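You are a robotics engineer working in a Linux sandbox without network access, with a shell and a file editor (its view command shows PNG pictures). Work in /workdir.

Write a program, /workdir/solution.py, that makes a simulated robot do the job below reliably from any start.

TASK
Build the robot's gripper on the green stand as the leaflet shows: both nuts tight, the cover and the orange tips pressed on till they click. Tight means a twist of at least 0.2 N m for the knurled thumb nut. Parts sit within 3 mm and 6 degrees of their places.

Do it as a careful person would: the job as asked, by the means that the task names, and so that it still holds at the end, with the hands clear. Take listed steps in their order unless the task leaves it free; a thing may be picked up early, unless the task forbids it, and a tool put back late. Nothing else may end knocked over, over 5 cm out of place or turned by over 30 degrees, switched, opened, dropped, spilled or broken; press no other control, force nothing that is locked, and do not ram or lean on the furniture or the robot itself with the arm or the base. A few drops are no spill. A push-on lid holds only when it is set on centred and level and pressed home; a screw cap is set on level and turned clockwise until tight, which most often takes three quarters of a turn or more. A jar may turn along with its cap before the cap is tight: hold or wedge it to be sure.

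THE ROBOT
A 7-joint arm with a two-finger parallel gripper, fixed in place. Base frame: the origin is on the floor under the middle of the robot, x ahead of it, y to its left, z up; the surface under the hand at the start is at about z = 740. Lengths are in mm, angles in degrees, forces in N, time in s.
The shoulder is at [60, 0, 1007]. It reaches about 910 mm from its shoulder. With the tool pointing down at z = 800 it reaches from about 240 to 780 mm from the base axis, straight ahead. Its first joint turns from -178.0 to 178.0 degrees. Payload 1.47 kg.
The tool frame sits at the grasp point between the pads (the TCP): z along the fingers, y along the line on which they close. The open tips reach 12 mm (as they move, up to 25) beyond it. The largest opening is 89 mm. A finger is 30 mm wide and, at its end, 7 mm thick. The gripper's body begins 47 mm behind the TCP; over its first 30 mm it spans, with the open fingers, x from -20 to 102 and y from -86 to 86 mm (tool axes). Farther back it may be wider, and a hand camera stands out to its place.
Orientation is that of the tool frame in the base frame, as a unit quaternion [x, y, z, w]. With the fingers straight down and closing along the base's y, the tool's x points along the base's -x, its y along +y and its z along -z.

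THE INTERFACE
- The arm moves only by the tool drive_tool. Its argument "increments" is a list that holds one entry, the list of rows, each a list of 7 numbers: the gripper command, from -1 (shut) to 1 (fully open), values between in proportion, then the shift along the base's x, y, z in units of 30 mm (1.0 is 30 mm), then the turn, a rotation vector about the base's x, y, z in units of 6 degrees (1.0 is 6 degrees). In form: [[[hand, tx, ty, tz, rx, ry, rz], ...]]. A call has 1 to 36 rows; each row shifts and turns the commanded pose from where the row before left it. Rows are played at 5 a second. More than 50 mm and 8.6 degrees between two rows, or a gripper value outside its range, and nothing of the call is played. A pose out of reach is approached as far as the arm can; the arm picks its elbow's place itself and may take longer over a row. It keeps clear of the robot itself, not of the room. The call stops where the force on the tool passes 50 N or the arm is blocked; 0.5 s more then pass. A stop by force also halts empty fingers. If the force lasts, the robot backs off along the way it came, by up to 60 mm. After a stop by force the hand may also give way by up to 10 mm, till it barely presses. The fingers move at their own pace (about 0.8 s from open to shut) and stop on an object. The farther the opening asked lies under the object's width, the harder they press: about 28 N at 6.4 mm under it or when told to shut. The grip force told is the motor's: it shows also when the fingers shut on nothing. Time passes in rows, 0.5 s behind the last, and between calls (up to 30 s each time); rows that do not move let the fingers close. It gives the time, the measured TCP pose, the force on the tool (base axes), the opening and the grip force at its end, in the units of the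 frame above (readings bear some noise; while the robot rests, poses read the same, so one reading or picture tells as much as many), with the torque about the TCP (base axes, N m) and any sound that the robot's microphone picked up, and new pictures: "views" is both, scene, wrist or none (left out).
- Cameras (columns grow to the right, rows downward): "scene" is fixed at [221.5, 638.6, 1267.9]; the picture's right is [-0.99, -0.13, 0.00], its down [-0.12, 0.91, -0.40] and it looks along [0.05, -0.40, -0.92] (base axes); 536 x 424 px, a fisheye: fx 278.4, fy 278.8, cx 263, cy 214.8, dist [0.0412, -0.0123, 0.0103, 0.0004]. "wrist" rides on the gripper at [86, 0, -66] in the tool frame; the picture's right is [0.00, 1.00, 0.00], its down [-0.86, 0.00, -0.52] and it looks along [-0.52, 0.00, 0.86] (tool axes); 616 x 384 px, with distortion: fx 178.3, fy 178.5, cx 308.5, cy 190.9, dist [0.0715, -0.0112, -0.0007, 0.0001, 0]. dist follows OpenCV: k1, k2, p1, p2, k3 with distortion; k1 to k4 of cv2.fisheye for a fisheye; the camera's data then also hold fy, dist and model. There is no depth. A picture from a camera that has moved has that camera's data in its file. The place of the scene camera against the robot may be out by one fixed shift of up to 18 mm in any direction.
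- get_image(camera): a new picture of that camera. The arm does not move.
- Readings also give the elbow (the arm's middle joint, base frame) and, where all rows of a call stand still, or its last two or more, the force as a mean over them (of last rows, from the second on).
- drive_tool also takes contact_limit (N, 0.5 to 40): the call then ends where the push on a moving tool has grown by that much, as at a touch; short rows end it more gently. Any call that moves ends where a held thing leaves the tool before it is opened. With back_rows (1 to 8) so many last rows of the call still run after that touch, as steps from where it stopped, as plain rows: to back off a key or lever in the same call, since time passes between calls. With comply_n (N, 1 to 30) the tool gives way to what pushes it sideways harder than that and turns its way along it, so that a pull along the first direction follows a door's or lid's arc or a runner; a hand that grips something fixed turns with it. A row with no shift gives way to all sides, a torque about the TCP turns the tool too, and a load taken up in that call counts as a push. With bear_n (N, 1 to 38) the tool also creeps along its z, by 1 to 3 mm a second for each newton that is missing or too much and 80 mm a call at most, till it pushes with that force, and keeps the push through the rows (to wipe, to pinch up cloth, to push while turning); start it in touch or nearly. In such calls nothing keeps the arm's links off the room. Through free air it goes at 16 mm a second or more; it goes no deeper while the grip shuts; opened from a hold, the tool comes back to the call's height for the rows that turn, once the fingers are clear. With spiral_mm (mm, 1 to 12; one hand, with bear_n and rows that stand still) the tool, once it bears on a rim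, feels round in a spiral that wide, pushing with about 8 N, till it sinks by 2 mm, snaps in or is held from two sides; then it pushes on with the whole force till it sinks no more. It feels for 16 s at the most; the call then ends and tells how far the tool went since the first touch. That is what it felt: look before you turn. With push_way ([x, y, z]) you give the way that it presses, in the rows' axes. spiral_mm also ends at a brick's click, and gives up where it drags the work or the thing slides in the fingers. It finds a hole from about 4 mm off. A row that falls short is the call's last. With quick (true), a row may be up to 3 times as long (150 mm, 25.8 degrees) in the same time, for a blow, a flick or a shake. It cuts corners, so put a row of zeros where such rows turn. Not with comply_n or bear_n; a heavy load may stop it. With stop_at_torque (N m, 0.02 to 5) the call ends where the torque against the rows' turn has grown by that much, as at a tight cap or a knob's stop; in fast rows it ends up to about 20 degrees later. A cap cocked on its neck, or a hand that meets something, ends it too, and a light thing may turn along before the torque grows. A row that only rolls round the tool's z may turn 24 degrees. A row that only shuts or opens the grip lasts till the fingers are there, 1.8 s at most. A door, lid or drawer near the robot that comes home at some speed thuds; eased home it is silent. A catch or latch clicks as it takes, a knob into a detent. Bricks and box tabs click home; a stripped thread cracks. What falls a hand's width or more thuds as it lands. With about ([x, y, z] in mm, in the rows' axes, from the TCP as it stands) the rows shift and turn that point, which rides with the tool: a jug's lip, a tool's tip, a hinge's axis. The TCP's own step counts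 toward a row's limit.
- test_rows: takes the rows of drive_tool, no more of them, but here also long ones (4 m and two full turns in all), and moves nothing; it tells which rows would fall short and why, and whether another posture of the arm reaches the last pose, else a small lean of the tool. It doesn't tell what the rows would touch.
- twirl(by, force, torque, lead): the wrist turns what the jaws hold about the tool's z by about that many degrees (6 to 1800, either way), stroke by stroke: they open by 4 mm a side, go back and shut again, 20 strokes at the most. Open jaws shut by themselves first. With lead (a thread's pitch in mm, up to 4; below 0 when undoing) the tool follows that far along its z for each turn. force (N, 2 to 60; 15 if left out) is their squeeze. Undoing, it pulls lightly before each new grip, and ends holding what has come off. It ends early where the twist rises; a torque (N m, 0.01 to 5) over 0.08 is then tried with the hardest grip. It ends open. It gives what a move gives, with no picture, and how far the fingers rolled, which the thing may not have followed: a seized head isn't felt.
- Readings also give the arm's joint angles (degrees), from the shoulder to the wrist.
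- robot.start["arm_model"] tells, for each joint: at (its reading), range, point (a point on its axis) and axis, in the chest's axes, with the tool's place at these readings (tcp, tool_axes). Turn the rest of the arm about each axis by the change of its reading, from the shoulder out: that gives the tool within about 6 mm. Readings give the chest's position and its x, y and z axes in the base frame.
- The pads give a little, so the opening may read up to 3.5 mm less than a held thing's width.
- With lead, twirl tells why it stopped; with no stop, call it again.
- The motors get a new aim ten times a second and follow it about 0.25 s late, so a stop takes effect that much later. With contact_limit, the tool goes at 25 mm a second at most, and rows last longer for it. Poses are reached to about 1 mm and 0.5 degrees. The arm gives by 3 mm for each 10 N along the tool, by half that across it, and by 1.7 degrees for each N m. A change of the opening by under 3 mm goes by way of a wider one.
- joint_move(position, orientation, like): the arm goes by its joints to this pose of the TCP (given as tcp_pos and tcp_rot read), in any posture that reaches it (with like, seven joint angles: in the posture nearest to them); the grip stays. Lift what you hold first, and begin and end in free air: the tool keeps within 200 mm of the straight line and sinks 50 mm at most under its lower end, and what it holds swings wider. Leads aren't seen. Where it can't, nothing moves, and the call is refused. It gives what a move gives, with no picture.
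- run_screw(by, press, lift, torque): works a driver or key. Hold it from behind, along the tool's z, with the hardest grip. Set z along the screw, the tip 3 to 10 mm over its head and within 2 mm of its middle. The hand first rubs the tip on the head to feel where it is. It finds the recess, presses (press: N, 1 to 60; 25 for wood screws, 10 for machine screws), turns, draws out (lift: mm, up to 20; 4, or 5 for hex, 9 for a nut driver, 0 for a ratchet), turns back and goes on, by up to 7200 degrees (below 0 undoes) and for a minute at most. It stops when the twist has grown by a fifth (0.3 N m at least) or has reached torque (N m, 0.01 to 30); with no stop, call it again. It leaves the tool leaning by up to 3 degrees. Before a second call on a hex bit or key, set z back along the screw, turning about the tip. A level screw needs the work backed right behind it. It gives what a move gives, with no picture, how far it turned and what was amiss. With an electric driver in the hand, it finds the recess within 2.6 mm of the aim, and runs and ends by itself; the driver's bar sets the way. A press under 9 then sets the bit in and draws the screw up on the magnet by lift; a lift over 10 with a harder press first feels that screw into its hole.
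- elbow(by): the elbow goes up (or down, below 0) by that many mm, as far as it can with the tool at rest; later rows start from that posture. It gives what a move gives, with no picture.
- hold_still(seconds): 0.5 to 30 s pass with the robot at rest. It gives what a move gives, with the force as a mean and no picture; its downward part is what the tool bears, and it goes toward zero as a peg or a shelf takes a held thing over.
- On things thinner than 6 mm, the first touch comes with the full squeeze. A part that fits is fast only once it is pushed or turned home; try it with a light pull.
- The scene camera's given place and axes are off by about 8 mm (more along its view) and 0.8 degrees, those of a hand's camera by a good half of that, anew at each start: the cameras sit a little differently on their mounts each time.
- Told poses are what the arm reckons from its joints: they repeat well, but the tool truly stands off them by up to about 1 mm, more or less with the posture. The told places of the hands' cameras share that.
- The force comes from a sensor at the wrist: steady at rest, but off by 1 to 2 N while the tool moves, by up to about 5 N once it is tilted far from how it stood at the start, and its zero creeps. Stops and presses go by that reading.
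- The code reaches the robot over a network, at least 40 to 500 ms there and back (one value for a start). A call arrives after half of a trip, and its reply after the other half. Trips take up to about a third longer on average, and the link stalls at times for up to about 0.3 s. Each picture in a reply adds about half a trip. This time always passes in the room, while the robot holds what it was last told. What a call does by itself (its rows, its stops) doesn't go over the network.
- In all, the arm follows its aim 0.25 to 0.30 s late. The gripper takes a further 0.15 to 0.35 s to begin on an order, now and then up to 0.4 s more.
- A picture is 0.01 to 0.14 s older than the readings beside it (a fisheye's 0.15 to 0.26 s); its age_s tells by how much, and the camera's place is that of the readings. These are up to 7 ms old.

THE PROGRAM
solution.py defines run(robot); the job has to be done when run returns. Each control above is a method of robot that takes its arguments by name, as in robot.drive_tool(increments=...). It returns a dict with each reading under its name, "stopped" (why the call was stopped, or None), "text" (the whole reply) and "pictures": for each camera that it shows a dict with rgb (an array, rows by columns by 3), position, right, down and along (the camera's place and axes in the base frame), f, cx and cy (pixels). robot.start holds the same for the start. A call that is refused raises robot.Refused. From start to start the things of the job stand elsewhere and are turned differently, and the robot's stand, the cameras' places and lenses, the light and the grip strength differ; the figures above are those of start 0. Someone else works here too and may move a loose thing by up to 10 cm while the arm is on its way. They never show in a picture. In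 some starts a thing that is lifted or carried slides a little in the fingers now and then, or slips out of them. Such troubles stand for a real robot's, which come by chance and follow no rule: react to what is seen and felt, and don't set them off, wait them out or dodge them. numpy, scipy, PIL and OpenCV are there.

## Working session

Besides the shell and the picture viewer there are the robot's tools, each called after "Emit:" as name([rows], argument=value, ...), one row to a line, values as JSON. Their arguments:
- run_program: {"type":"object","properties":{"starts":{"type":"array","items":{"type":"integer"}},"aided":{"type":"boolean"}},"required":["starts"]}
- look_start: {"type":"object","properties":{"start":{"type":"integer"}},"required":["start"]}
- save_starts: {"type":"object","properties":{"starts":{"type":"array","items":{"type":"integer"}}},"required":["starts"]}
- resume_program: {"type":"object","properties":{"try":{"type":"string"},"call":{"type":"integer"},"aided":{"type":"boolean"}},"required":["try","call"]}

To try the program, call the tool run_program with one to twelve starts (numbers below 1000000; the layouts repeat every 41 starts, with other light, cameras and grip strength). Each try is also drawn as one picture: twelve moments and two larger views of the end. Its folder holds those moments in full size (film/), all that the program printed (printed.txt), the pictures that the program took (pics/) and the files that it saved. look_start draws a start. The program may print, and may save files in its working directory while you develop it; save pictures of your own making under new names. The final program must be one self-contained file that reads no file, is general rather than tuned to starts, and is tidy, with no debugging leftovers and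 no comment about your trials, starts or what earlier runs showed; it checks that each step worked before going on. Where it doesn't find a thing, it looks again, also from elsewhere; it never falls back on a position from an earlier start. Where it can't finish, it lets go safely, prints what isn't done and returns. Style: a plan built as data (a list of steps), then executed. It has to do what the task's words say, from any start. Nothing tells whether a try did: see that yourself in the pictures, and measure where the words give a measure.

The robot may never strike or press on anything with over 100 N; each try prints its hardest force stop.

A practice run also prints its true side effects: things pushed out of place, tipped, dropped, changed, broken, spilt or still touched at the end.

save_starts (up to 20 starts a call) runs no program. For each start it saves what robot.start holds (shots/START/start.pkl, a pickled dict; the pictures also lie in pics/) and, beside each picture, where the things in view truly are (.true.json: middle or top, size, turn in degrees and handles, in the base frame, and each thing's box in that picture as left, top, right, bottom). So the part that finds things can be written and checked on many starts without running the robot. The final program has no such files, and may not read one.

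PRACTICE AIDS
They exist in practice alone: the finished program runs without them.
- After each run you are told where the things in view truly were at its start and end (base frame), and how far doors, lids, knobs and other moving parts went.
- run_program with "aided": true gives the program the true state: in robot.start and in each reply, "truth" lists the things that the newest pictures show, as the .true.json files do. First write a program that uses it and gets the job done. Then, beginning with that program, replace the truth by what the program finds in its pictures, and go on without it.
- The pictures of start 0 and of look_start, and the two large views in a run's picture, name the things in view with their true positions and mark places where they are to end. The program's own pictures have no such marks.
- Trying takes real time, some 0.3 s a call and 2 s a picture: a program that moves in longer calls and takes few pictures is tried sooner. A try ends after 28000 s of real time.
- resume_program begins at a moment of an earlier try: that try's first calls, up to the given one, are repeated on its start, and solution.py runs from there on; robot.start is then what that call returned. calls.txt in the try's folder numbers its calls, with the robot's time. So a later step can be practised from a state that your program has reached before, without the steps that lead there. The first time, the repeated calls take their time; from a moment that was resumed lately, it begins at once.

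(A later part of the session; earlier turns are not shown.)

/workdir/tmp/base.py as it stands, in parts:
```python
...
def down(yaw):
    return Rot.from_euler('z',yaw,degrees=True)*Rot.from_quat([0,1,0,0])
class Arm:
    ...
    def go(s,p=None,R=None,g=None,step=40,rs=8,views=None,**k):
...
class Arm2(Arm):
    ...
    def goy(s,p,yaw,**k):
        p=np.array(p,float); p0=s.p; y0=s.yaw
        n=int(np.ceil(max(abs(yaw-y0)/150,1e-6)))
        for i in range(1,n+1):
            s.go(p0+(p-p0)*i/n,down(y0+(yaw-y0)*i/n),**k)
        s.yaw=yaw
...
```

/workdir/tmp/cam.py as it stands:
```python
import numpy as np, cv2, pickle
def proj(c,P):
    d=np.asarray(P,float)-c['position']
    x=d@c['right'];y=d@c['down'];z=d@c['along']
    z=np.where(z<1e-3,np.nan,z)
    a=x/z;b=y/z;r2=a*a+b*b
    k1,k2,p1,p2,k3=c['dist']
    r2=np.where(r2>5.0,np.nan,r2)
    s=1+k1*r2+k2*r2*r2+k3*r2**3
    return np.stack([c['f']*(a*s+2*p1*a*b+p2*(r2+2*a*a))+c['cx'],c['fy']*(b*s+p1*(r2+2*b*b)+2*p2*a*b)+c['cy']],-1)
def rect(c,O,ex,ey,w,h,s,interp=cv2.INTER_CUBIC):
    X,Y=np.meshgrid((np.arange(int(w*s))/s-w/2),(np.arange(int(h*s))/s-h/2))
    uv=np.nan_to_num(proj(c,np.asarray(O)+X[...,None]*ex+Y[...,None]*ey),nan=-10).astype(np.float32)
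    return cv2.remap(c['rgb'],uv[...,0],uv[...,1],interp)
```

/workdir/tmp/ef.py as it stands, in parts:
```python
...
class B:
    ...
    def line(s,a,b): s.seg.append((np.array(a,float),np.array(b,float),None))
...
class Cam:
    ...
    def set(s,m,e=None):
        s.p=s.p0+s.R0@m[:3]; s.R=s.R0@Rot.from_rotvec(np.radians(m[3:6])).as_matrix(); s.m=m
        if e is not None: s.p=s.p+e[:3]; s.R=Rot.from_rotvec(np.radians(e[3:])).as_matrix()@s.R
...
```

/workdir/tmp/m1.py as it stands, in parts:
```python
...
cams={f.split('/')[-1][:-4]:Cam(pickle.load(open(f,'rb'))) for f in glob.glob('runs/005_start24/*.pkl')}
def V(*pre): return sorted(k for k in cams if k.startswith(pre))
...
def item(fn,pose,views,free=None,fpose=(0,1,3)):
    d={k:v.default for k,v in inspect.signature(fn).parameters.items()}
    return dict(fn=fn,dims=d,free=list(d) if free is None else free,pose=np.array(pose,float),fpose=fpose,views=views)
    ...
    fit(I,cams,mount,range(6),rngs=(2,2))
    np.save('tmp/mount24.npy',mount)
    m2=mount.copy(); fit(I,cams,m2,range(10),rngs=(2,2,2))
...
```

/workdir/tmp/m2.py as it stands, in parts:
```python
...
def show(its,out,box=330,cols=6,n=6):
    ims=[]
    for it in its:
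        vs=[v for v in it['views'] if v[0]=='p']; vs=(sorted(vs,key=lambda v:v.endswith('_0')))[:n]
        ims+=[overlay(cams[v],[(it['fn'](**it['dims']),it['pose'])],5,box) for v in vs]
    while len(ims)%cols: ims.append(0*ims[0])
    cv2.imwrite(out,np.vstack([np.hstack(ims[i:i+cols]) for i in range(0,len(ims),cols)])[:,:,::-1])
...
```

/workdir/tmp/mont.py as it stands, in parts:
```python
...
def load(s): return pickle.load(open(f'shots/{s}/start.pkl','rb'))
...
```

View /workdir/tmp/a.png

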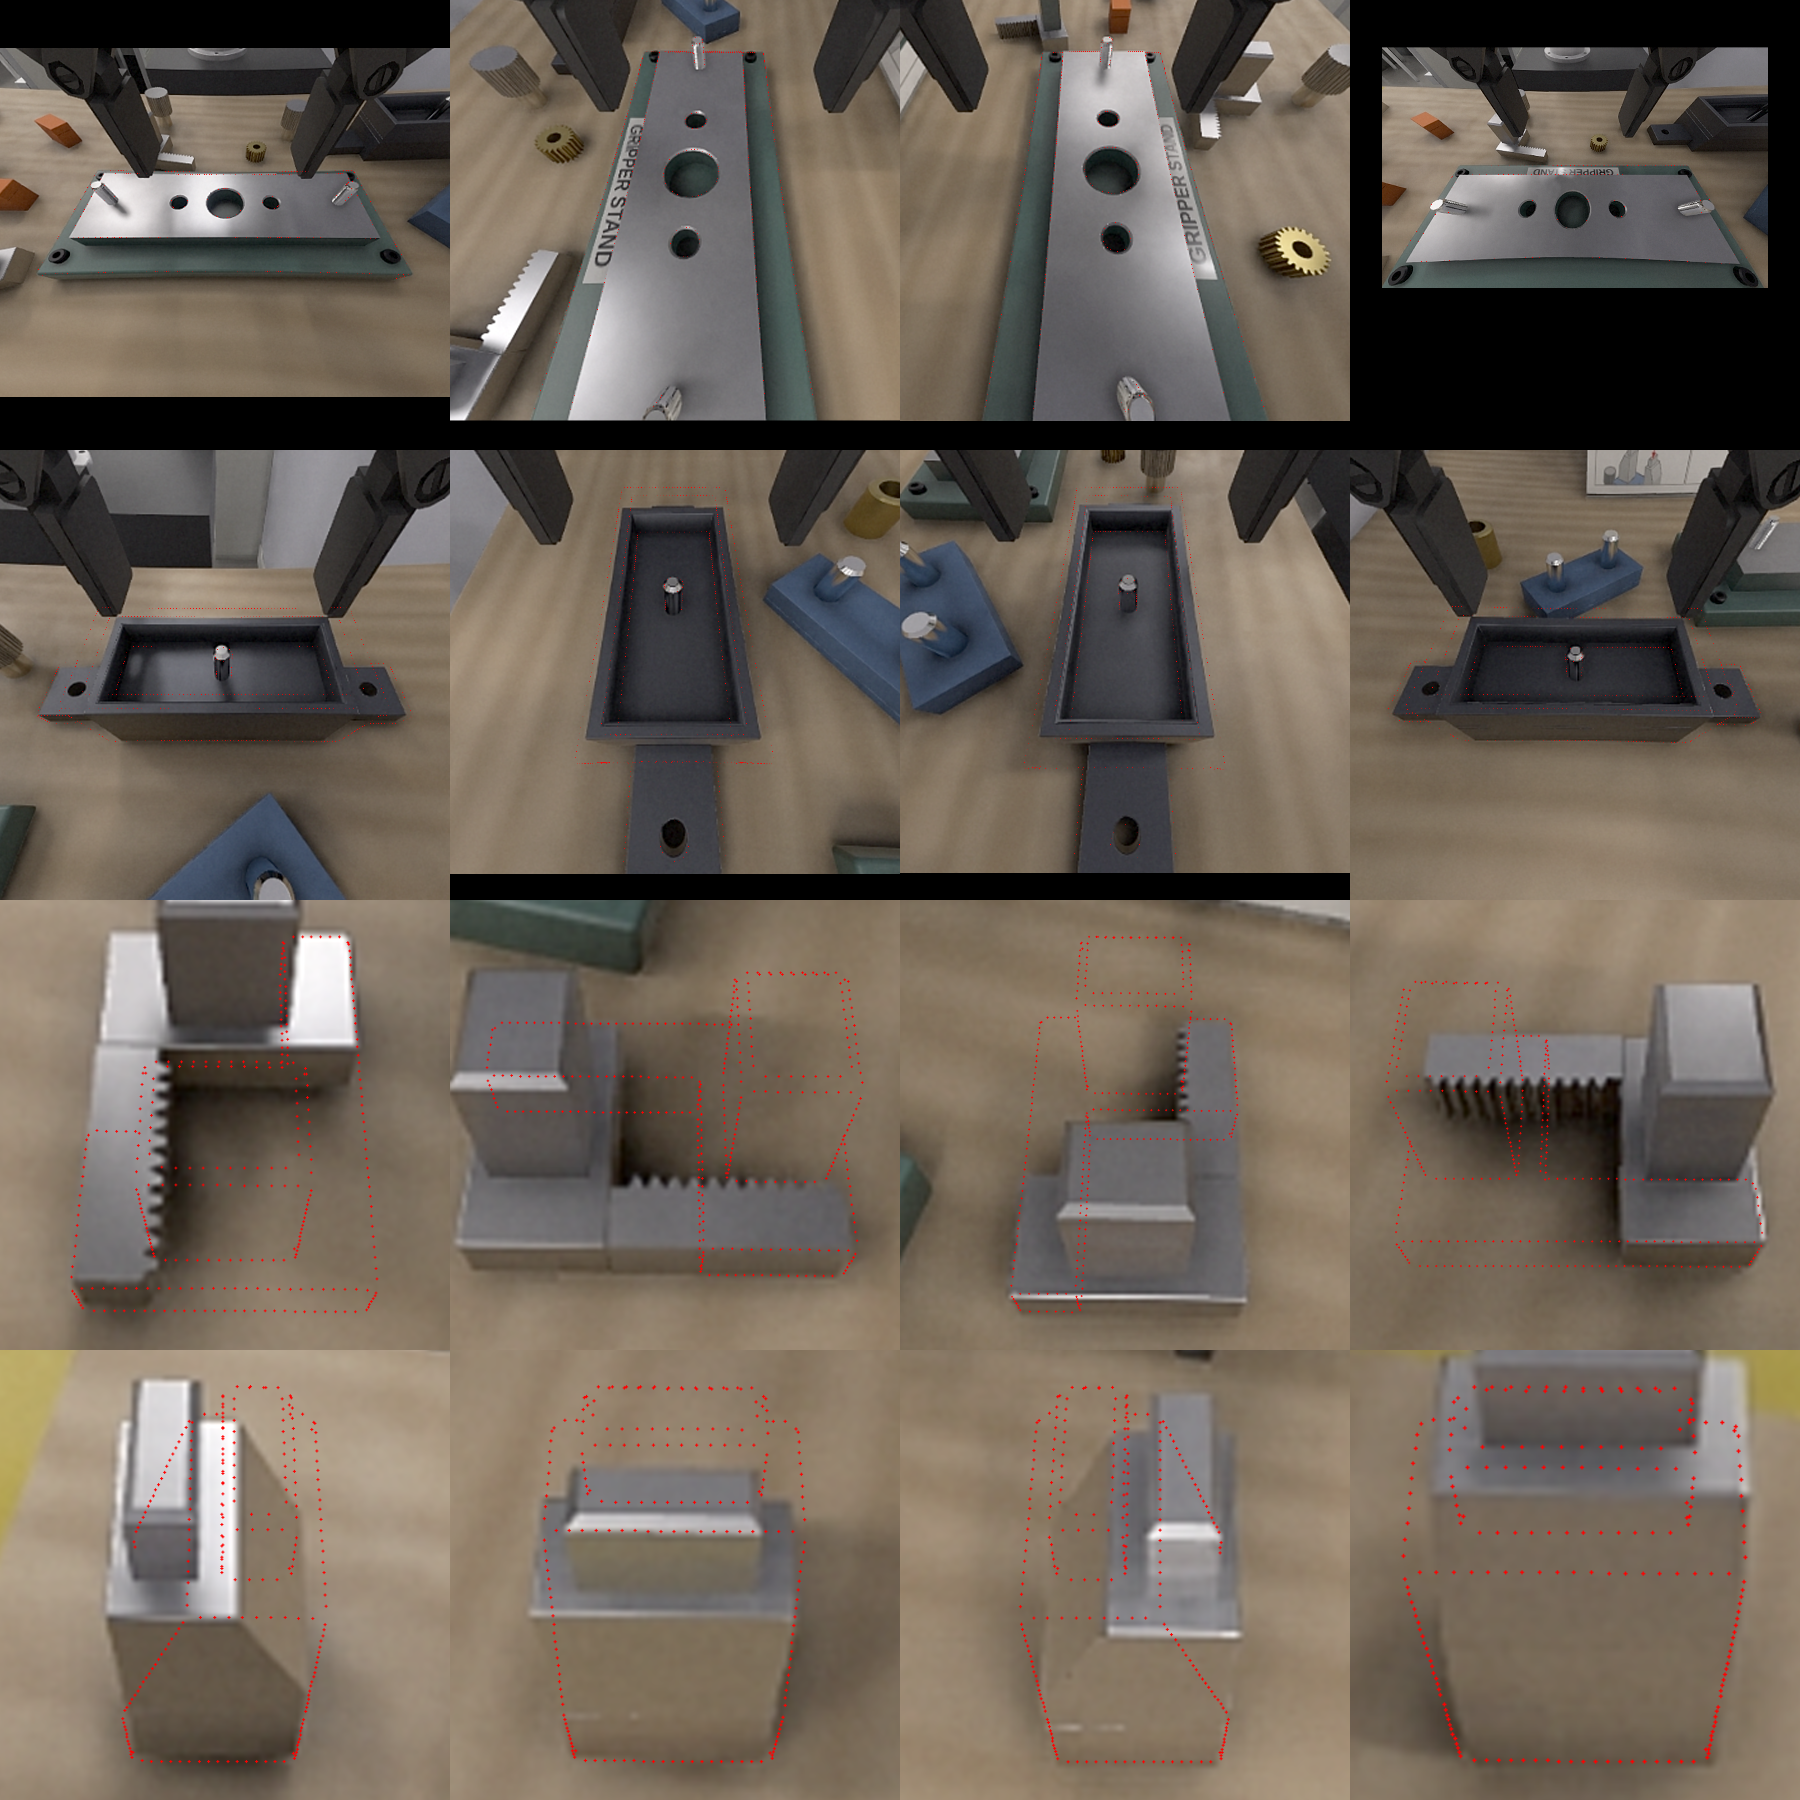

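```bash
cd /workdir; cat > tmp/m3.py <<'E'
import sys; sys.path.insert(0,'tmp')
from m2 import *
for c in cams.values(): c.set(mount)
H=item(housing,[381,232,740,-90],V('p3')); H['dims'].update(h=39,L=126,l=114,fl=20)
J1=item(jaw,[553,-146,740,194],V('p7')); J2=item(jaw,[399,-44,740,260],V('p5')); F=item(finger,[333,-298,740,101],V('p6'))
F['dims'].update(h0=18,xb=2)
for J in (J1,J2): J['free'].remove('x0')
I=[H,J1,J2,F,item(ring,[520,317,740,0],V('p0'),['R','r','h'],(0,1)),item(pinion,[397,54,740,0],V('p4'),None,(0,1)),item(nut,[360,99,740,0],V('p10','p3_-90_60','p15'),None,(0,1)),item(dowel,[465,247,745,0],V('p1_'),None,(0,1))]
for it in I:
    fr=it['free']; it['free']=[]; fit([it],cams,mount,rngs=(4,3),verbose=False); it['free']=fr
    fit([it],cams,mount,rngs=(4,3,3,2,2,1.5))
show([H,J1,F],'tmp/a.png',400,4,4)
E
time python3 tmp/m3.py | grep -v mount
```

```text
housing [380.65 231.11 740.   -90.  ] {'L': 120.71, 'W': 55.65, 'h': 39.64, 'l': 113.97, 'w': 43.92, 'fl': 26.58, 'EL': 199.35, 'EW': 31.75, 'eh': 9.75, 'hx': 85.06, 'hr': 4.7, 'ar': 3.94, 'ah': 45.0}
jaw [ 552.4  -146.19  740.    193.49] {'x0': -31.0, 'x1': 31.19, 'xb': 7.34, 'W': 42.6, 'yr': 10.07, 'h': 12.75, 'px': 19.23, 'py': -0.17, 'pl': 16.1, 'pw': 20.03, 'H': 43.36, 'c': 1.52}
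jaw [399.11 -44.57 740.   260.17] {'x0': -31.0, 'x1': 30.99, 'xb': 7.08, 'W': 42.59, 'yr': 10.75, 'h': 13.13, 'px': 19.08, 'py': -0.05, 'pl': 16.18, 'pw': 20.05, 'H': 43.47, 'c': 1.5}
finger [ 331.95 -297.9   740.    100.89] {'L': 25.59, 'W': 29.79, 'h0': 25.95, 'h': 47.17, 'xa': -12.87, 'xb': 2.79, 'tx': -5.99, 'tl': 8.13, 'tw': 20.1, 'H': 61.78, 'c': 1.23}
ring [519.37 316.23 740.     0.  ] {'R': 13.95, 'r': 8.91, 'h': 27.98, 'c': 1.2}
pinion [396.81  53.54 740.     0.  ] {'R': 9.38, 'r': 4.08, 'h': 12.98}
nut [359.77  98.33 740.     0.  ] {'R': 12.74, 'h': 36.11, 'h0': 16.07, 'r': 7.74}
dowel [464.4 246.9 745.    0. ] {'R': 5.98, 'h': 33.88, 'c': 2.0, 'r': 4.58}
real	0m4.364s
user	0m4.012s
sys	0m0.247s
```

View /workdir/tmp/a.png

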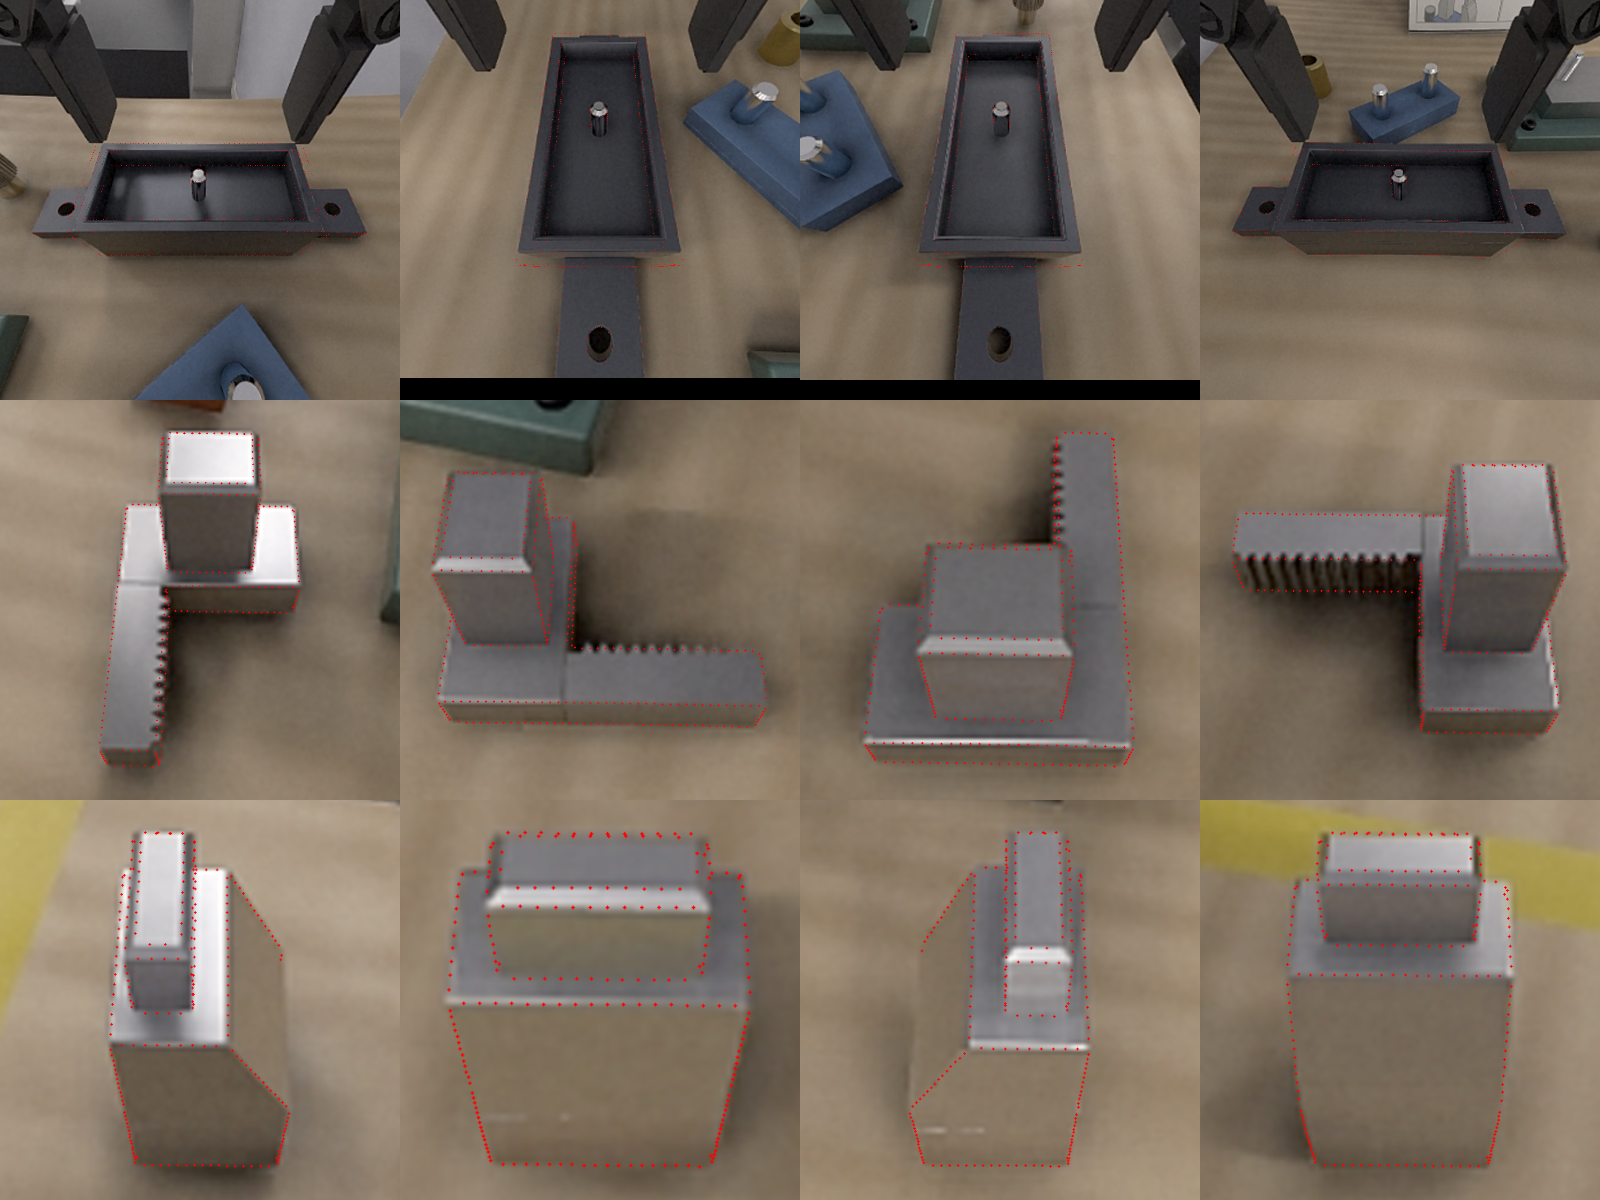

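```bash
cd /workdir; cat > tmp/m4.py <<'E'
import sys; sys.path.insert(0,'tmp')
from m2 import *
for c in cams.values(): c.set(mount)
H=item(housing,[380.65,231.11,740,-90],V('p3')); H['dims'].update(h=40,L=114,l=102,fl=26,EW=32,eh=10,hx=85)
fit([H],cams,mount,rngs=(3,2,2,1.5))
for (t,p,vs) in [(dowel,[492,208,745,0],V('p1_')),(nut,[333,-63,740,0],V('p5','ov'))]:
    it=item(t,p,vs,[],(0,1)); fit([it],cams,mount,rngs=(4,3,2,2))
for (t,p,vs) in [(finger,[623,-300,740,123],V('ov')),(tip,[373,-175,740,-32],V('p11','ov'))]:
    it=item(t,p,vs,[]); 
    if t is finger: it['dims'].update(h0=26,h=47,tx=-6)
    fit([it],cams,mount,rngs=(3,2,2))
c=cams['p3_-180_0']; a=rect_im=None
from cam import rect
def R2(v,z,w,h,s,O):
    c=cams[v]; X,Y=np.meshgrid(np.arange(int(w*s))/s-w/2,np.arange(int(h*s))/s-h/2)
    uv=c.proj(np.stack([O[0]-Y,O[1]-X,0*X+z],-1)).astype(np.float32)
    return (255*(cv2.remap(c.c['rgb'],uv[...,0],uv[...,1],cv2.INTER_CUBIC)/255.)**0.5).astype(np.uint8)
cv2.imwrite('tmp/a.png',np.vstack([R2('p3_-180_0',780,130,66,10,(380.65,231.11))[:400],R2('p3_0_60',780,130,66,10,(380.65,231.11))])[:,:,::-1])
E
python3 tmp/m4.py | grep -v mount
cat tmp/base.py > solution.py; cat >> solution.py <<'E'
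def run(robot):
    a=Arm2(robot)
    def S(tag): 
        r=a.last; print(tag,r['time'],r['tcp_pos'],np.round((a.R*down(a.yaw).inv()).as_rotvec(degrees=True),2),r['wrist_force'],r['grip_width'],r['finger_force'],r['stopped'])
    def rows(rs,**k):
        a.last=robot.drive_tool(increments=[[[float(x) for x in r] for r in rs]],**k)
    a.goy([400,380,850],-120); S('go')
    for i in range(3): rows([[1,0,0,0,0,0,0]]); S('zero')
    a.last=robot.hold_still(seconds=1); S('hold'); print(a.last['text'])
    for i in range(4): rows([[1,0.3/30,0,0,0,0,0]]); S('+.3x')
    for i in range(3): rows([[1,0,1/30,0,0,0,0]]); S('+1y')
    for i in range(4): a.go([400,380,850],down(-120)); S('corr')
    for g in (1,0.25,-0.4,-1):
        a.go([400,380,790],down(-120),g=g); rows([[g,0,0,0,0,0,0]]); S('g %s'%g)
        rows([[g,0,0,-2/30,0,0,0]]*25,contact_limit=3); S('touch'); print(a.last['text'][:200].replace('\n','|'))
        a.last=robot.hold_still(seconds=0.5); S('hold')
        rows([[g,0,0,0,0,0,0]]*3); S('zero')
    rows([[g,0,0,0,0,0,0]]*8,bear_n=10); S('bear10'); print(a.last['text'].replace('\n','|'))
    rows([[g,0,0,0,0,0,0]]*3); S('zero')
    rows([[g,0,0,0,0,0,0]]*8,bear_n=25); S('bear25')
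    rows([[g,0,0,0,0,0,0]]*3); S('zero')
    rows([[g,0,0,1/30,0,0,0]]*1); S('up1')
    rows([[g,0,0,1,0,0,0]]*1); S('up30')
    print(robot.test_rows(increments=[[[1,10,10,0,0,0,0]]]))
    print([m for m in dir(robot) if not m.startswith('_')])
E
```

```text
housing [380.66 231.04 740.   -89.99] {'L': 113.78, 'W': 55.63, 'h': 39.66, 'l': 104.02, 'w': 43.93, 'fl': 26.43, 'EL': 199.42, 'EW': 31.74, 'eh': 9.75, 'hx': 85.05, 'hr': 4.7, 'ar': 3.95, 'ah': 44.97}
dowel [491.93 207.82 745.     0.  ] {'R': 6.0, 'h': 34.0, 'c': 1.5, 'r': 4.5}
nut [332.38 -64.05 740.     0.  ] {'R': 12.6, 'h': 36.0, 'h0': 16.0, 'r': 6.0}
finger [ 623.02 -300.46  740.    122.19] {'L': 26.0, 'W': 30.0, 'h0': 26.0, 'h': 47.0, 'xa': -13.0, 'xb': 3.0, 'tx': -6.0, 'tl': 8.0, 'tw': 20.0, 'H': 62.0, 'c': 1.2}
tip [ 372.42 -175.09  740.    -32.04] {'L': 18.0, 'W': 30.0, 'h': 22.0}
```

Emit:
run_program(starts=[24])

```text
start 24: the program ran to its end; ended at 52 s after 43 calls; force stops 7, the hardest at 55 N; side effects: none; picture: runs/006_start24/film.png
truly, at the start (base frame, mm): brass centring ring middle [520.0, 317.0, 754.0], turned 45.0 degrees; steel dowel pin middle [465.0, 247.0, 762.0], turned 35.0 degrees; steel dowel pin middle [492.0, 208.0, 762.0], turned 35.0 degrees; black gripper housing middle [381.0, 232.0, 764.0], turned -90.0 degrees; brass pinion middle [397.0, 54.0, 747.0], turned 66.0 degrees; toothed steel jaw middle [399.0, -44.0, 762.0], turned 80.0 degrees; aluminium gripper finger middle [333.0, -298.0, 771.0], turned -79.0 degrees; toothed steel jaw middle [553.0, -146.0, 762.0], turned 14.0 degrees; aluminium gripper finger middle [623.0, -300.0, 771.0], turned -57.0 degrees; blue gripper cover middle [440.0, -278.0, 756.0], turned -91.0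 degrees; knurled thumb nut middle [360.0, 99.0, 758.0], turned -8.0 degrees; orange grip tip middle [468.0, -176.0, 751.0], turned 179.0 degrees; knurled thumb nut middle [333.0, -63.0, 758.0], turned -130.0 degrees; orange grip tip middle [373.0, -175.0, 751.0], turned -32.0 degrees; cover rest middle [440.0, -278.0, 746.0], turned -91.0 degrees; gripper leaflet middle [733.0, 13.0, 873.0], turned -91.0 degrees
truly, at the end (base frame, mm): brass centring ring middle [520.0, 317.0, 754.0], turned 45.0 degrees; steel dowel pin middle [465.0, 247.0, 762.0], turned 35.0 degrees; steel dowel pin middle [492.0, 208.0, 762.0], turned 35.0 degrees; black gripper housing middle [381.0, 232.0, 764.0], turned -90.0 degrees; brass pinion middle [397.0, 54.0, 747.0], turned 66.0 degrees; toothed steel jaw middle [399.0, -44.0, 762.0], turned 80.0 degrees; aluminium gripper finger middle [333.0, -298.0, 771.0], turned -79.0 degrees; toothed steel jaw middle [553.0, -146.0, 762.0], turned 14.0 degrees; aluminium gripper finger middle [623.0, -300.0, 771.0], turned -57.0 degrees; blue gripper cover middle [440.0, -278.0, 756.0], turned -91.0 degrees; knurled thumb nut middle [360.0, 99.0, 758.0], turned -8.0 degrees; orange grip tip middle [468.0, -176.0, 751.0], turned 179.0 degrees; knurled thumb nut middle [333.0, -63.0, 758.0], turned -130.0 degrees; orange grip tip middle [373.0, -175.0, 751.0], turned -32.0 degrees; dowel block middle [479.0, 228.0, 748.0], turned -55.0 degrees
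he commanded pose now lies on the row's line, as far along as the tool got
time: 35.7|tcp_pos: [404.3, 358.3, 780.6]|tcp_rot: [0.881, 0.472, 0.019, -0.026]|wrist_force: [0.6, -0.2, -0.1]|ft_torque: [0.03, 0.07, 0.0]|grip_width: 26.7|finger_force: 0.1|joint angles: [63.8, 21.
hold 36.7 [403.6, 358.0, 780.5] [ 3.26 -0.37 -3.54] [-0.2, -0.7, 0.1] 26.7 0.0 None
zero 37.9 [403.6, 358.0, 780.5] [ 3.26 -0.37 -3.54] [-0.2, -0.7, 0.0] 26.7 0.1 None
g -1 40.0 [402.0, 357.3, 782.1] [ 2.52 -0.   -4.05] [-4.5, -31.8, -4.0] 0.0 23.1 None
touch 41.0 [401.2, 357.8, 781.4] [ 3.33  0.2  -3.89] [-0.3, -0.1, -0.4] 0.0 22.5 stopped in row 2: the force on the tool changed by as much as was asked; the commanded pose now lies on the row's line, as far along as the tool got
time: 41.0|tcp_pos: [401.2, 357.8, 781.4]|tcp_rot: [0.882, 0.47, 0.013, -0.026]|wrist_force: [-0.3, -0.1, -0.4]|ft_torque: [-0.01, -0.03, 0.0]|grip_width: 0.0|finger_force: 22.5|joint angles: [63.4, 2
hold 42.1 [402.6, 357.7, 781.7] [ 2.66  0.21 -3.89] [-0.2, -0.3, 0.0] 0.0 22.2 None
zero 43.3 [402.5, 357.7, 781.7] [ 2.66  0.21 -3.89] [-0.1, -0.6, 0.0] 0.0 22.6 None
bear10 45.5 [402.2, 358.3, 765.2] [ 3.23  0.14 -3.89] [-3.4, -4.3, 8.9] 0.0 22.5 None
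time: 45.5|tcp_pos: [402.2, 358.3, 765.2]|tcp_rot: [0.882, 0.47, 0.013, -0.025]|wrist_force: [-3.4, -4.3, 8.9]|mean force: [-1.25, -2.31, 3.34]|ft_torque: [0.21, -0.1, -0.08]|grip_width: 0.0|finger_force: 22.5|joint angles: [62.5, 23.8, -16.4, 124.6, 17.0, 31.2, -22.9]|elbow: [149.0, 139.0, 1254.9]|joints allow a turn about the tool's z of: [230.0, -200.0]|chest position: [-0.4, -0.2, 1007.1]|chest axes: [[1.0, 0.0, 0.0002], [0.0, 1.0, 0.0002], [-0.0002, -0.0002, 1.0]]|stops so far: 7, the hardest at 55 N
zero 46.6 [402.2, 358.3, 765.2] [ 3.23  0.14 -3.89] [-3.4, -4.4, 8.8] 0.0 22.9 None
bear25 48.8 [402.2, 358.3, 765.1] [ 3.13  0.09 -3.89] [-8.8, -9.7, 24.0] 0.0 22.8 None
zero 50.0 [402.2, 358.3, 765.1] [ 3.13  0.09 -3.89] [-8.9, -9.6, 23.8] 0.0 22.5 None
up1 50.8 [402.2, 358.4, 765.1] [ 3.11  0.34 -4.15] [-9.2, -10.1, 24.5] 0.0 22.5 None
up30 51.6 [402.3, 357.8, 783.6] [ 2.7   0.37 -4.15] [-0.8, -3.0, 0.1] 0.0 23.0 None
{'stopped': None, 'text': 'would fall short: row 1 (row 1: the arm is stretched; short by 189.0 mm and 0.0 degrees; no clear posture reaches the last pose from here)', 'would fall short': 'row 1 (row 1: the arm is stretched; short by 189.0 mm and 0.0 degrees; no clear posture reaches the last pose from here)', 'pictures': {}}
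['Refused', 'start']
```

View /workdir/tmp/a.png

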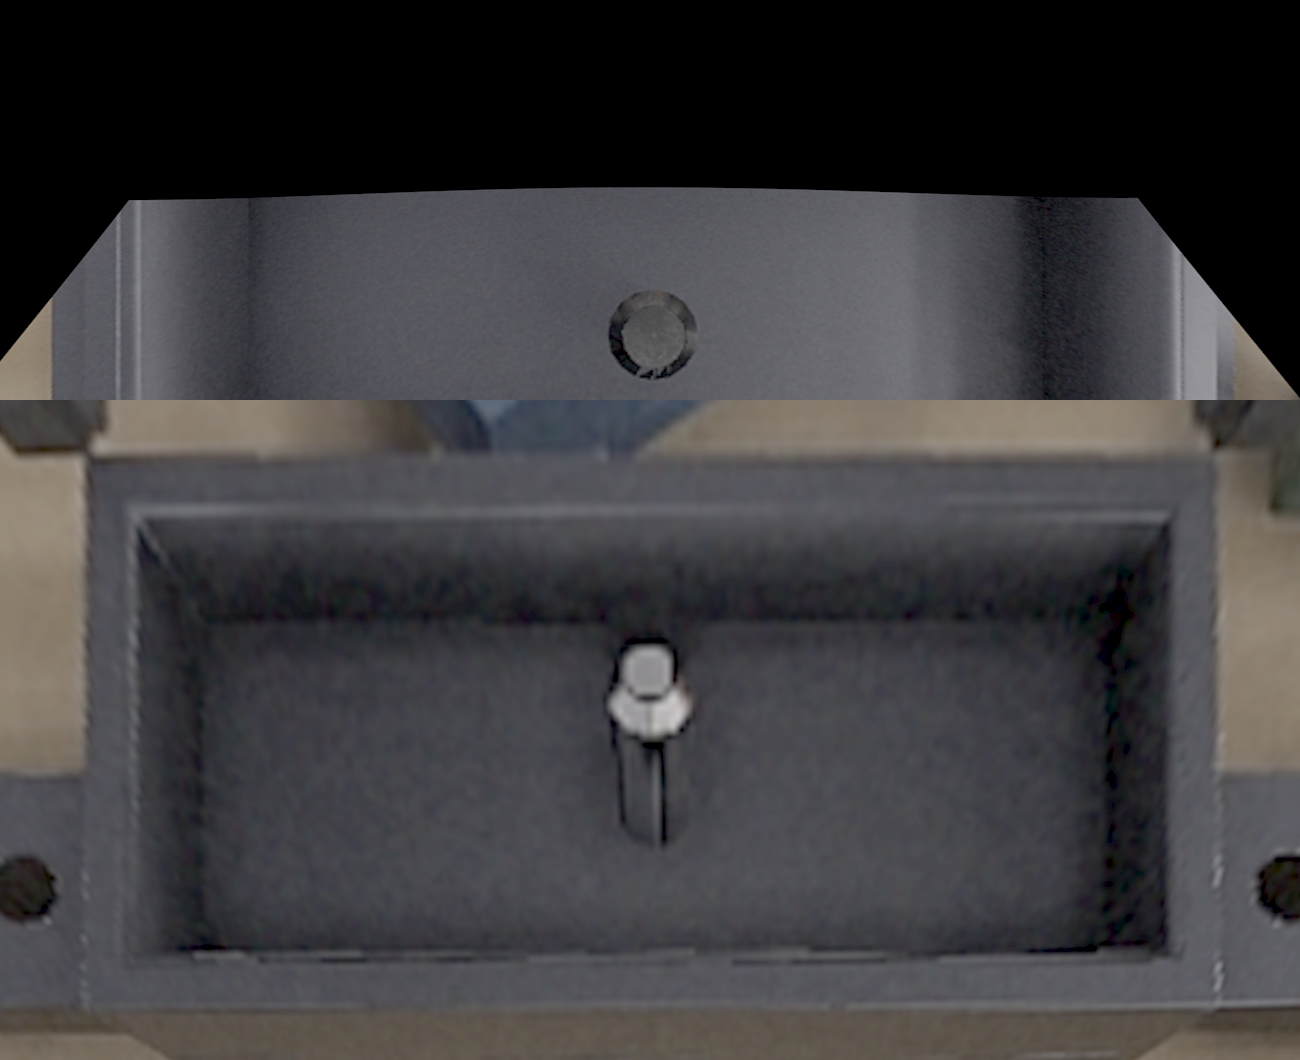

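```bash
cd /workdir; head -c 3800 $(ls -d runs/* | tail -1)/printed.txt
```

```text
STOP stopped in row 15: the force on the tool passed its limit at 50 N (the readings are from after the stop); the commanded pose is now the measured one
go 3.6 [399.0, 343.6, 868.3] [-0.27  0.24  9.64] [-0.4, -0.3, -0.7] 88.7 0.1 stopped in row 15: the force on the tool passed its limit at 50 N (the readings are from after the stop); the commanded pose is now the measured one
zero 4.4 [399.4, 343.5, 869.0] [-0.43  0.28  9.64] [-0.3, 0.0, -0.1] 88.7 0.1 None
zero 5.2 [399.4, 343.4, 868.9] [-0.43  0.28  9.64] [-0.2, 0.0, 0.0] 88.7 0.2 None
zero 6.0 [399.4, 343.4, 869.0] [-0.43  0.28  9.64] [-0.3, -0.1, 0.1] 88.7 0.1 None
hold 7.5 [399.4, 343.4, 868.9] [-0.43  0.28  9.64] [-0.4, 0.1, 0.0] 88.7 0.1 None
time: 7.5
tcp_pos: [399.4, 343.4, 868.9]
tcp_rot: [0.821, 0.571, -0.004, 0.002]
wrist_force: [-0.4, 0.1, 0.0]
mean force: [-0.28, 0.01, -0.02]
ft_torque: [-0.01, -0.06, 0.01]
grip_width: 88.7
finger_force: 0.1
joint angles: [69.0, 10.8, -24.4, 121.8, 5.7, 48.9, -28.4]
elbow: [117.1, 87.1, 1286.0]
chest position: [0.2, -0.0, 1007.0]
chest axes: [[1.0, 0.0, 0.0], [0.0, 1.0, 0.0], [0.0, 0.0, 1.0]]
stops so far: 1, the hardest at 50 N
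+.3x 8.3 [399.4, 343.4, 869.0] [-0.43  0.28  9.64] [-0.3, 0.0, 0.1] 88.7 0.0 None
+.3x 9.1 [399.4, 343.4, 868.9] [-0.43  0.28  9.64] [-0.3, 0.0, -0.1] 88.7 0.1 None
+.3x 9.9 [400.9, 343.0, 869.1] [-0.43  0.28  9.64] [-0.1, -0.2, -0.1] 88.7 0.2 None
+.3x 10.7 [400.8, 343.0, 869.0] [-0.43  0.28  9.64] [-0.2, 0.0, 0.0] 88.7 0.1 None
+1y 11.4 [400.4, 343.8, 868.9] [-0.27  0.24  9.64] [-0.2, -0.2, 0.3] 88.7 0.1 None
+1y 12.2 [400.6, 344.1, 868.4] [-0.11  0.2   9.64] [-1.1, -2.9, 0.0] 88.7 0.1 None
+1y 13.0 [400.6, 344.3, 868.1] [-0.02  0.26  9.48] [-1.5, -4.7, -0.5] 88.7 0.2 None
STOP stopped in row 2: the force on the tool passed its limit at 55 N (the readings are from after the stop); the commanded pose is now the measured one
corr 14.2 [398.9, 357.9, 855.8] [ 5.67 -2.02  1.81] [-4.0, -8.5, 3.3] 88.7 0.0 stopped in row 2: the force on the tool passed its limit at 55 N (the readings are from after the stop); the commanded pose is now the measured one
STOP stopped in row 1: the force on the tool passed its limit at 50 N (the readings are from after the stop); the commanded pose is now the measured one
corr 15.1 [401.1, 356.8, 855.4] [ 4.46 -1.53  0.83] [-0.1, -0.7, -0.3] 88.7 0.2 stopped in row 1: the force on the tool passed its limit at 50 N (the readings are from after the stop); the commanded pose is now the measured one
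STOP stopped in row 1: the force on the tool passed its limit at 55 N (the readings are from after the stop); the commanded pose is now the measured one
corr 16.1 [401.4, 360.1, 852.8] [ 6.13 -2.82 -0.81] [-1.5, 0.1, -1.3] 88.7 0.1 stopped in row 1: the force on the tool passed its limit at 55 N (the readings are from after the stop); the commanded pose is now the measured one
STOP stopped in row 1: the force on the tool passed its limit at 50 N (the readings are from after the stop); the commanded pose is now the measured one
corr 17.1 [403.5, 358.0, 853.7] [ 4.16 -1.7  -1.69] [-0.4, 0.0, -0.4] 88.7 0.0 stopped in row 1: the force on the tool passed its limit at 50 N (the readings are from after the stop); the commanded pose is now the measured one
STOP stopped in row 2: the force on the tool passed its limit at 50 N (the readings are from after the stop); the commanded pose is now the measured one
g 1 18.8 [405.9, 358.2, 840.2] [ 4.16 -1.7  -1.95] [-1.2, -1.8, -0.2] 88.7 0.1 None
touch 19.9 [406.2, 358.5, 839.8] [ 4.41 -1.69 -1.95] [0.3, -0.2, 0.1] 88.7 0.1 stopped in row 3: the force on the tool changed by as much as was asked; the commanded pose now lies on the row's line, as far along as the tool got
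time: 19.9|tcp_pos: [406.2, 358.5, 839.8]|tcp_rot: [0.874, 0.485, 0.032, -0.026]|wrist_
```

```bash
cd /workdir; ls runs/006_start24/film; cat > tmp/w.py <<'E'
import sys; sys.path.insert(0,'tmp')
from m1 import *
mount=np.load('tmp/mount24.npy')
ims=[]
for v in ['ov0','ov6']:
    c=cams[v]; c.set(mount); s=0.8; w,h=1100,900
    X,Y=np.meshgrid(np.arange(int(w*s))/s-w/2,np.arange(int(h*s))/s-h/2)
    uv=c.proj(np.stack([500-Y,100-X,0*X+740],-1)).astype(np.float32)
    im=cv2.remap(c.c['rgb'],uv[...,0],uv[...,1],cv2.INTER_CUBIC)
    for y in range(-400,700,100): cv2.putText(im,str(y),(int((100-y+w/2)*s),20),0,0.5,(255,255,0)); cv2.line(im,(int((100-y+w/2)*s),0),(int((100-y+w/2)*s),900),(255,255,0))
    for x in range(100,1000,100): cv2.putText(im,str(x),(0,int((500-x+h/2)*s)),0,0.5,(255,255,0)); cv2.line(im,(0,int((500-x+h/2)*s)),(900,int((500-x+h/2)*s)),(255,255,0))
    ims.append(im)
cv2.imwrite('tmp/a.png',np.hstack(ims)[:,:,::-1])
E
python3 tmp/w.py
```

```text
00_0s.png
01_5s.png
02_11s.png
03_11s.png
04_16s.png
05_22s.png
06_30s.png
07_36s.png
08_41s.png
09_41s.png
10_47s.png
11_52s.png
```

View /workdir/runs/006_start24/film.png

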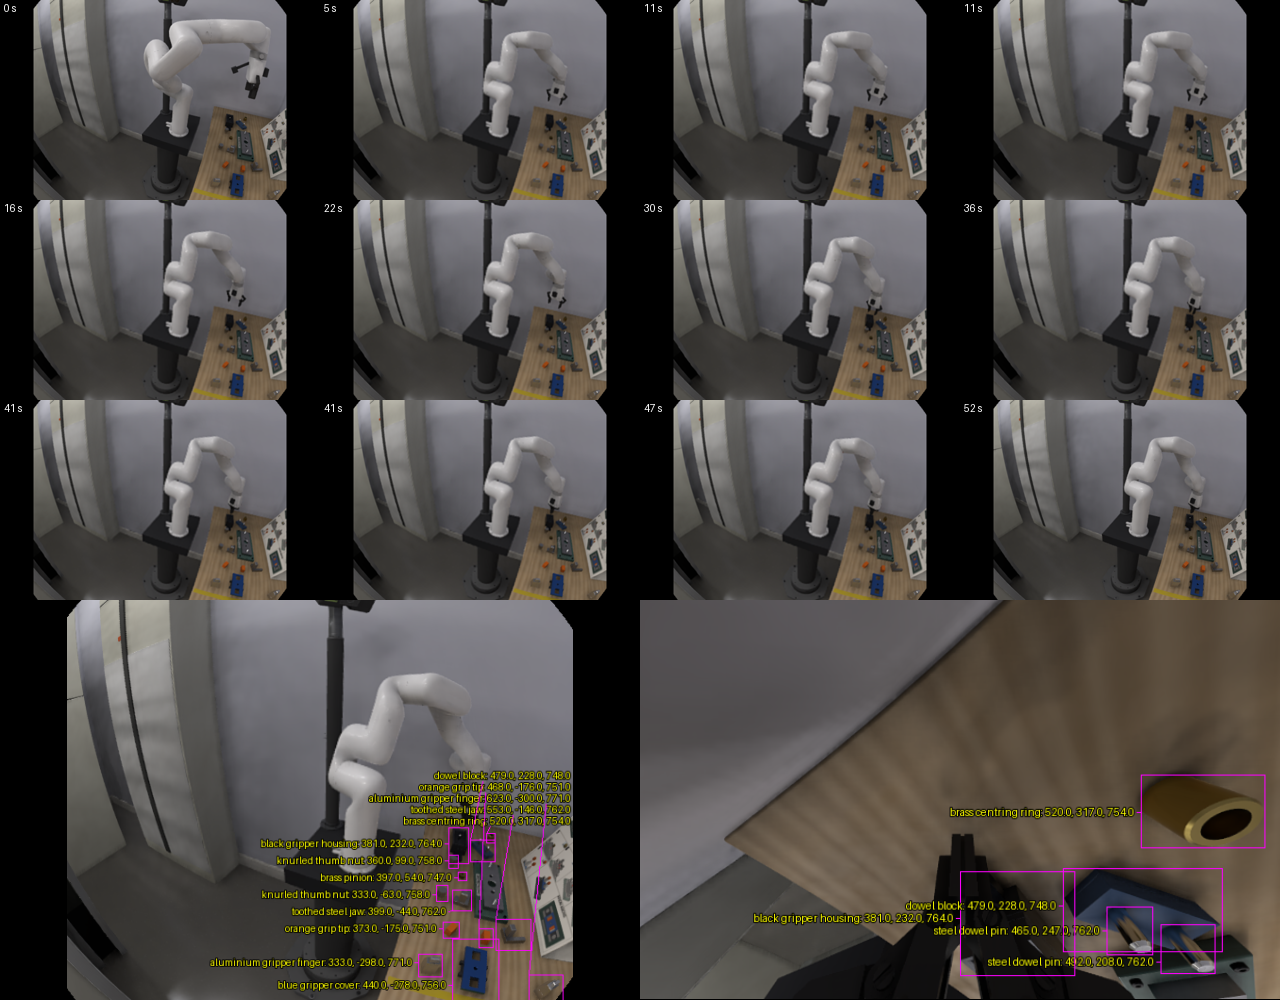

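View /workdir/tmp/a.png

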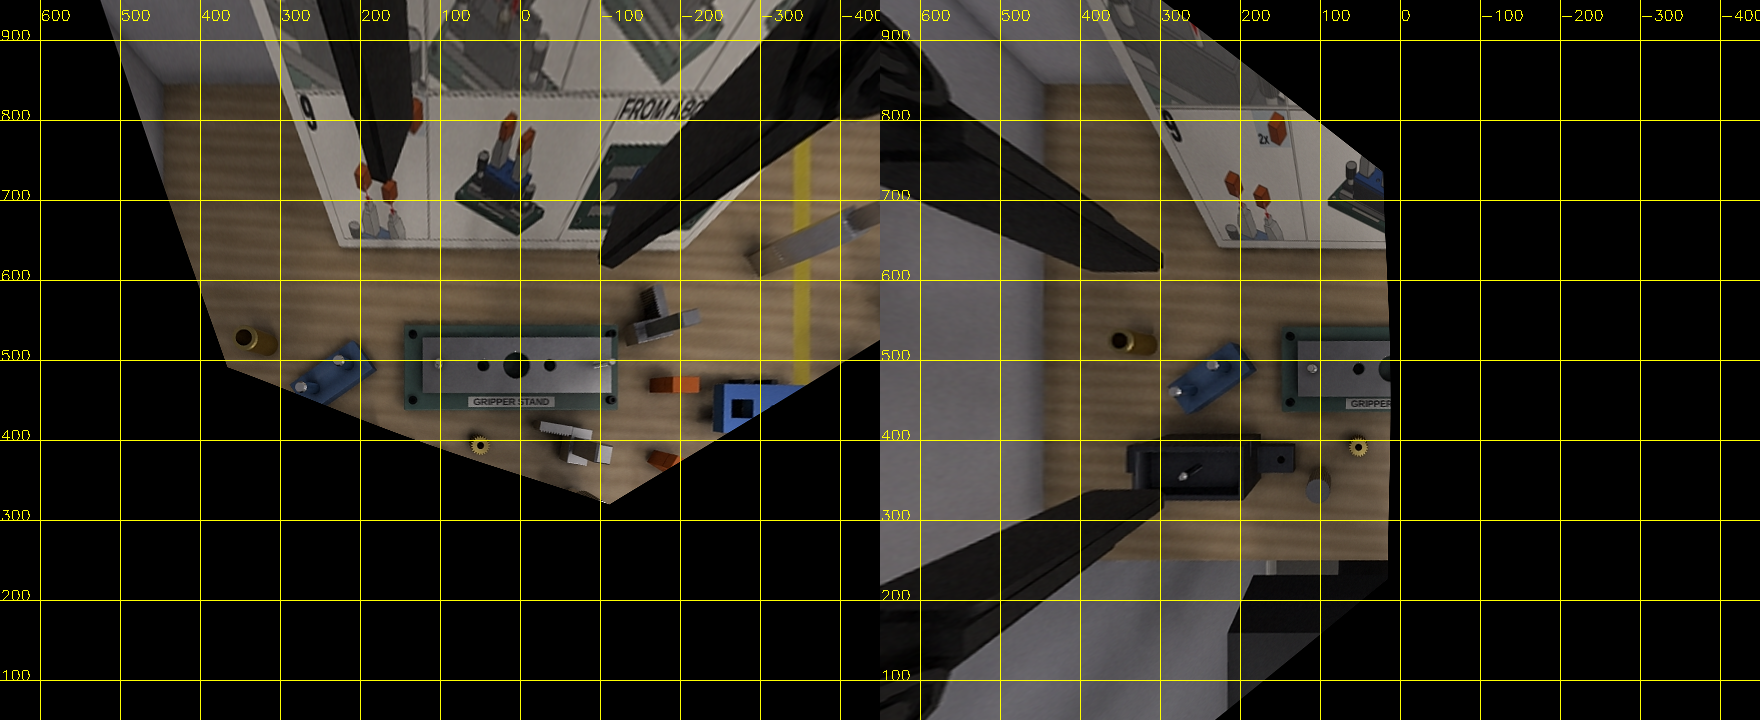

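```bash
cd /workdir; cat tmp/base.py > solution.py; cat >> solution.py <<'E'
def run(robot):
    a=Arm2(robot)
    def S(tag): 
        r=a.last; print(tag,r['time'],r['tcp_pos'],np.round((a.R*down(a.yaw).inv()).as_rotvec(degrees=True),2).tolist(),r['wrist_force'],r['grip_width'],r['finger_force'],r['joint angles'] if tag[0]=='+' else '',(r['stopped'] or '')[:30])
    def rows(rs,**k):
        a.last=robot.drive_tool(increments=[[[float(x) for x in r] for r in rs]],**k)
    a.goy([580,80,850],-180); S('go')
    for i in range(2): rows([[1,0,0,0,0,0,0]]); S('zero')
    for i in range(10): rows([[1,0.3/30,0,0,0,0,0]]); S('+.3x')
    for i in range(6): rows([[1,-0.3/30,0,0,0,0,0]]); S('+-.3x')
    for i in range(6): rows([[1,0,.3/30,0,0,0,0]]); S('+.3y')
    for i in range(3): rows([[1,0,0,0,0,0,0.3/6]]); S('+.3rz')
    for i in range(5): a.go([590,70,850],down(-180)); S('corr')
    for i in range(6): rows([[1,0,0,-5/30,0,0,0]]); S('-5z')
    for g in (0.25,-0.4,-1):
        a.go([590,70,785],down(-180),g=g); rows([[g,0,0,0,0,0,0]]); S('g %s'%g)
        rows([[g,0,0,-2/30,0,0,0]]*25,contact_limit=3); S('touch')
        rows([[g,0,0,0,0,0,0]]*3); S('zero')
    rows([[g,0,0,0,0,0,0]]*8,bear_n=10); S('bear10')
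    rows([[g,0,0,0,0,0,0]]*8,bear_n=25); S('bear25')
    for i in range(4): rows([[g,0,0,2/30,0,0,0]]*1); S('up2')
    rows([[g,0,0,1,0,0,0]]*1); S('up30')
E
```

```text
(no output)
```

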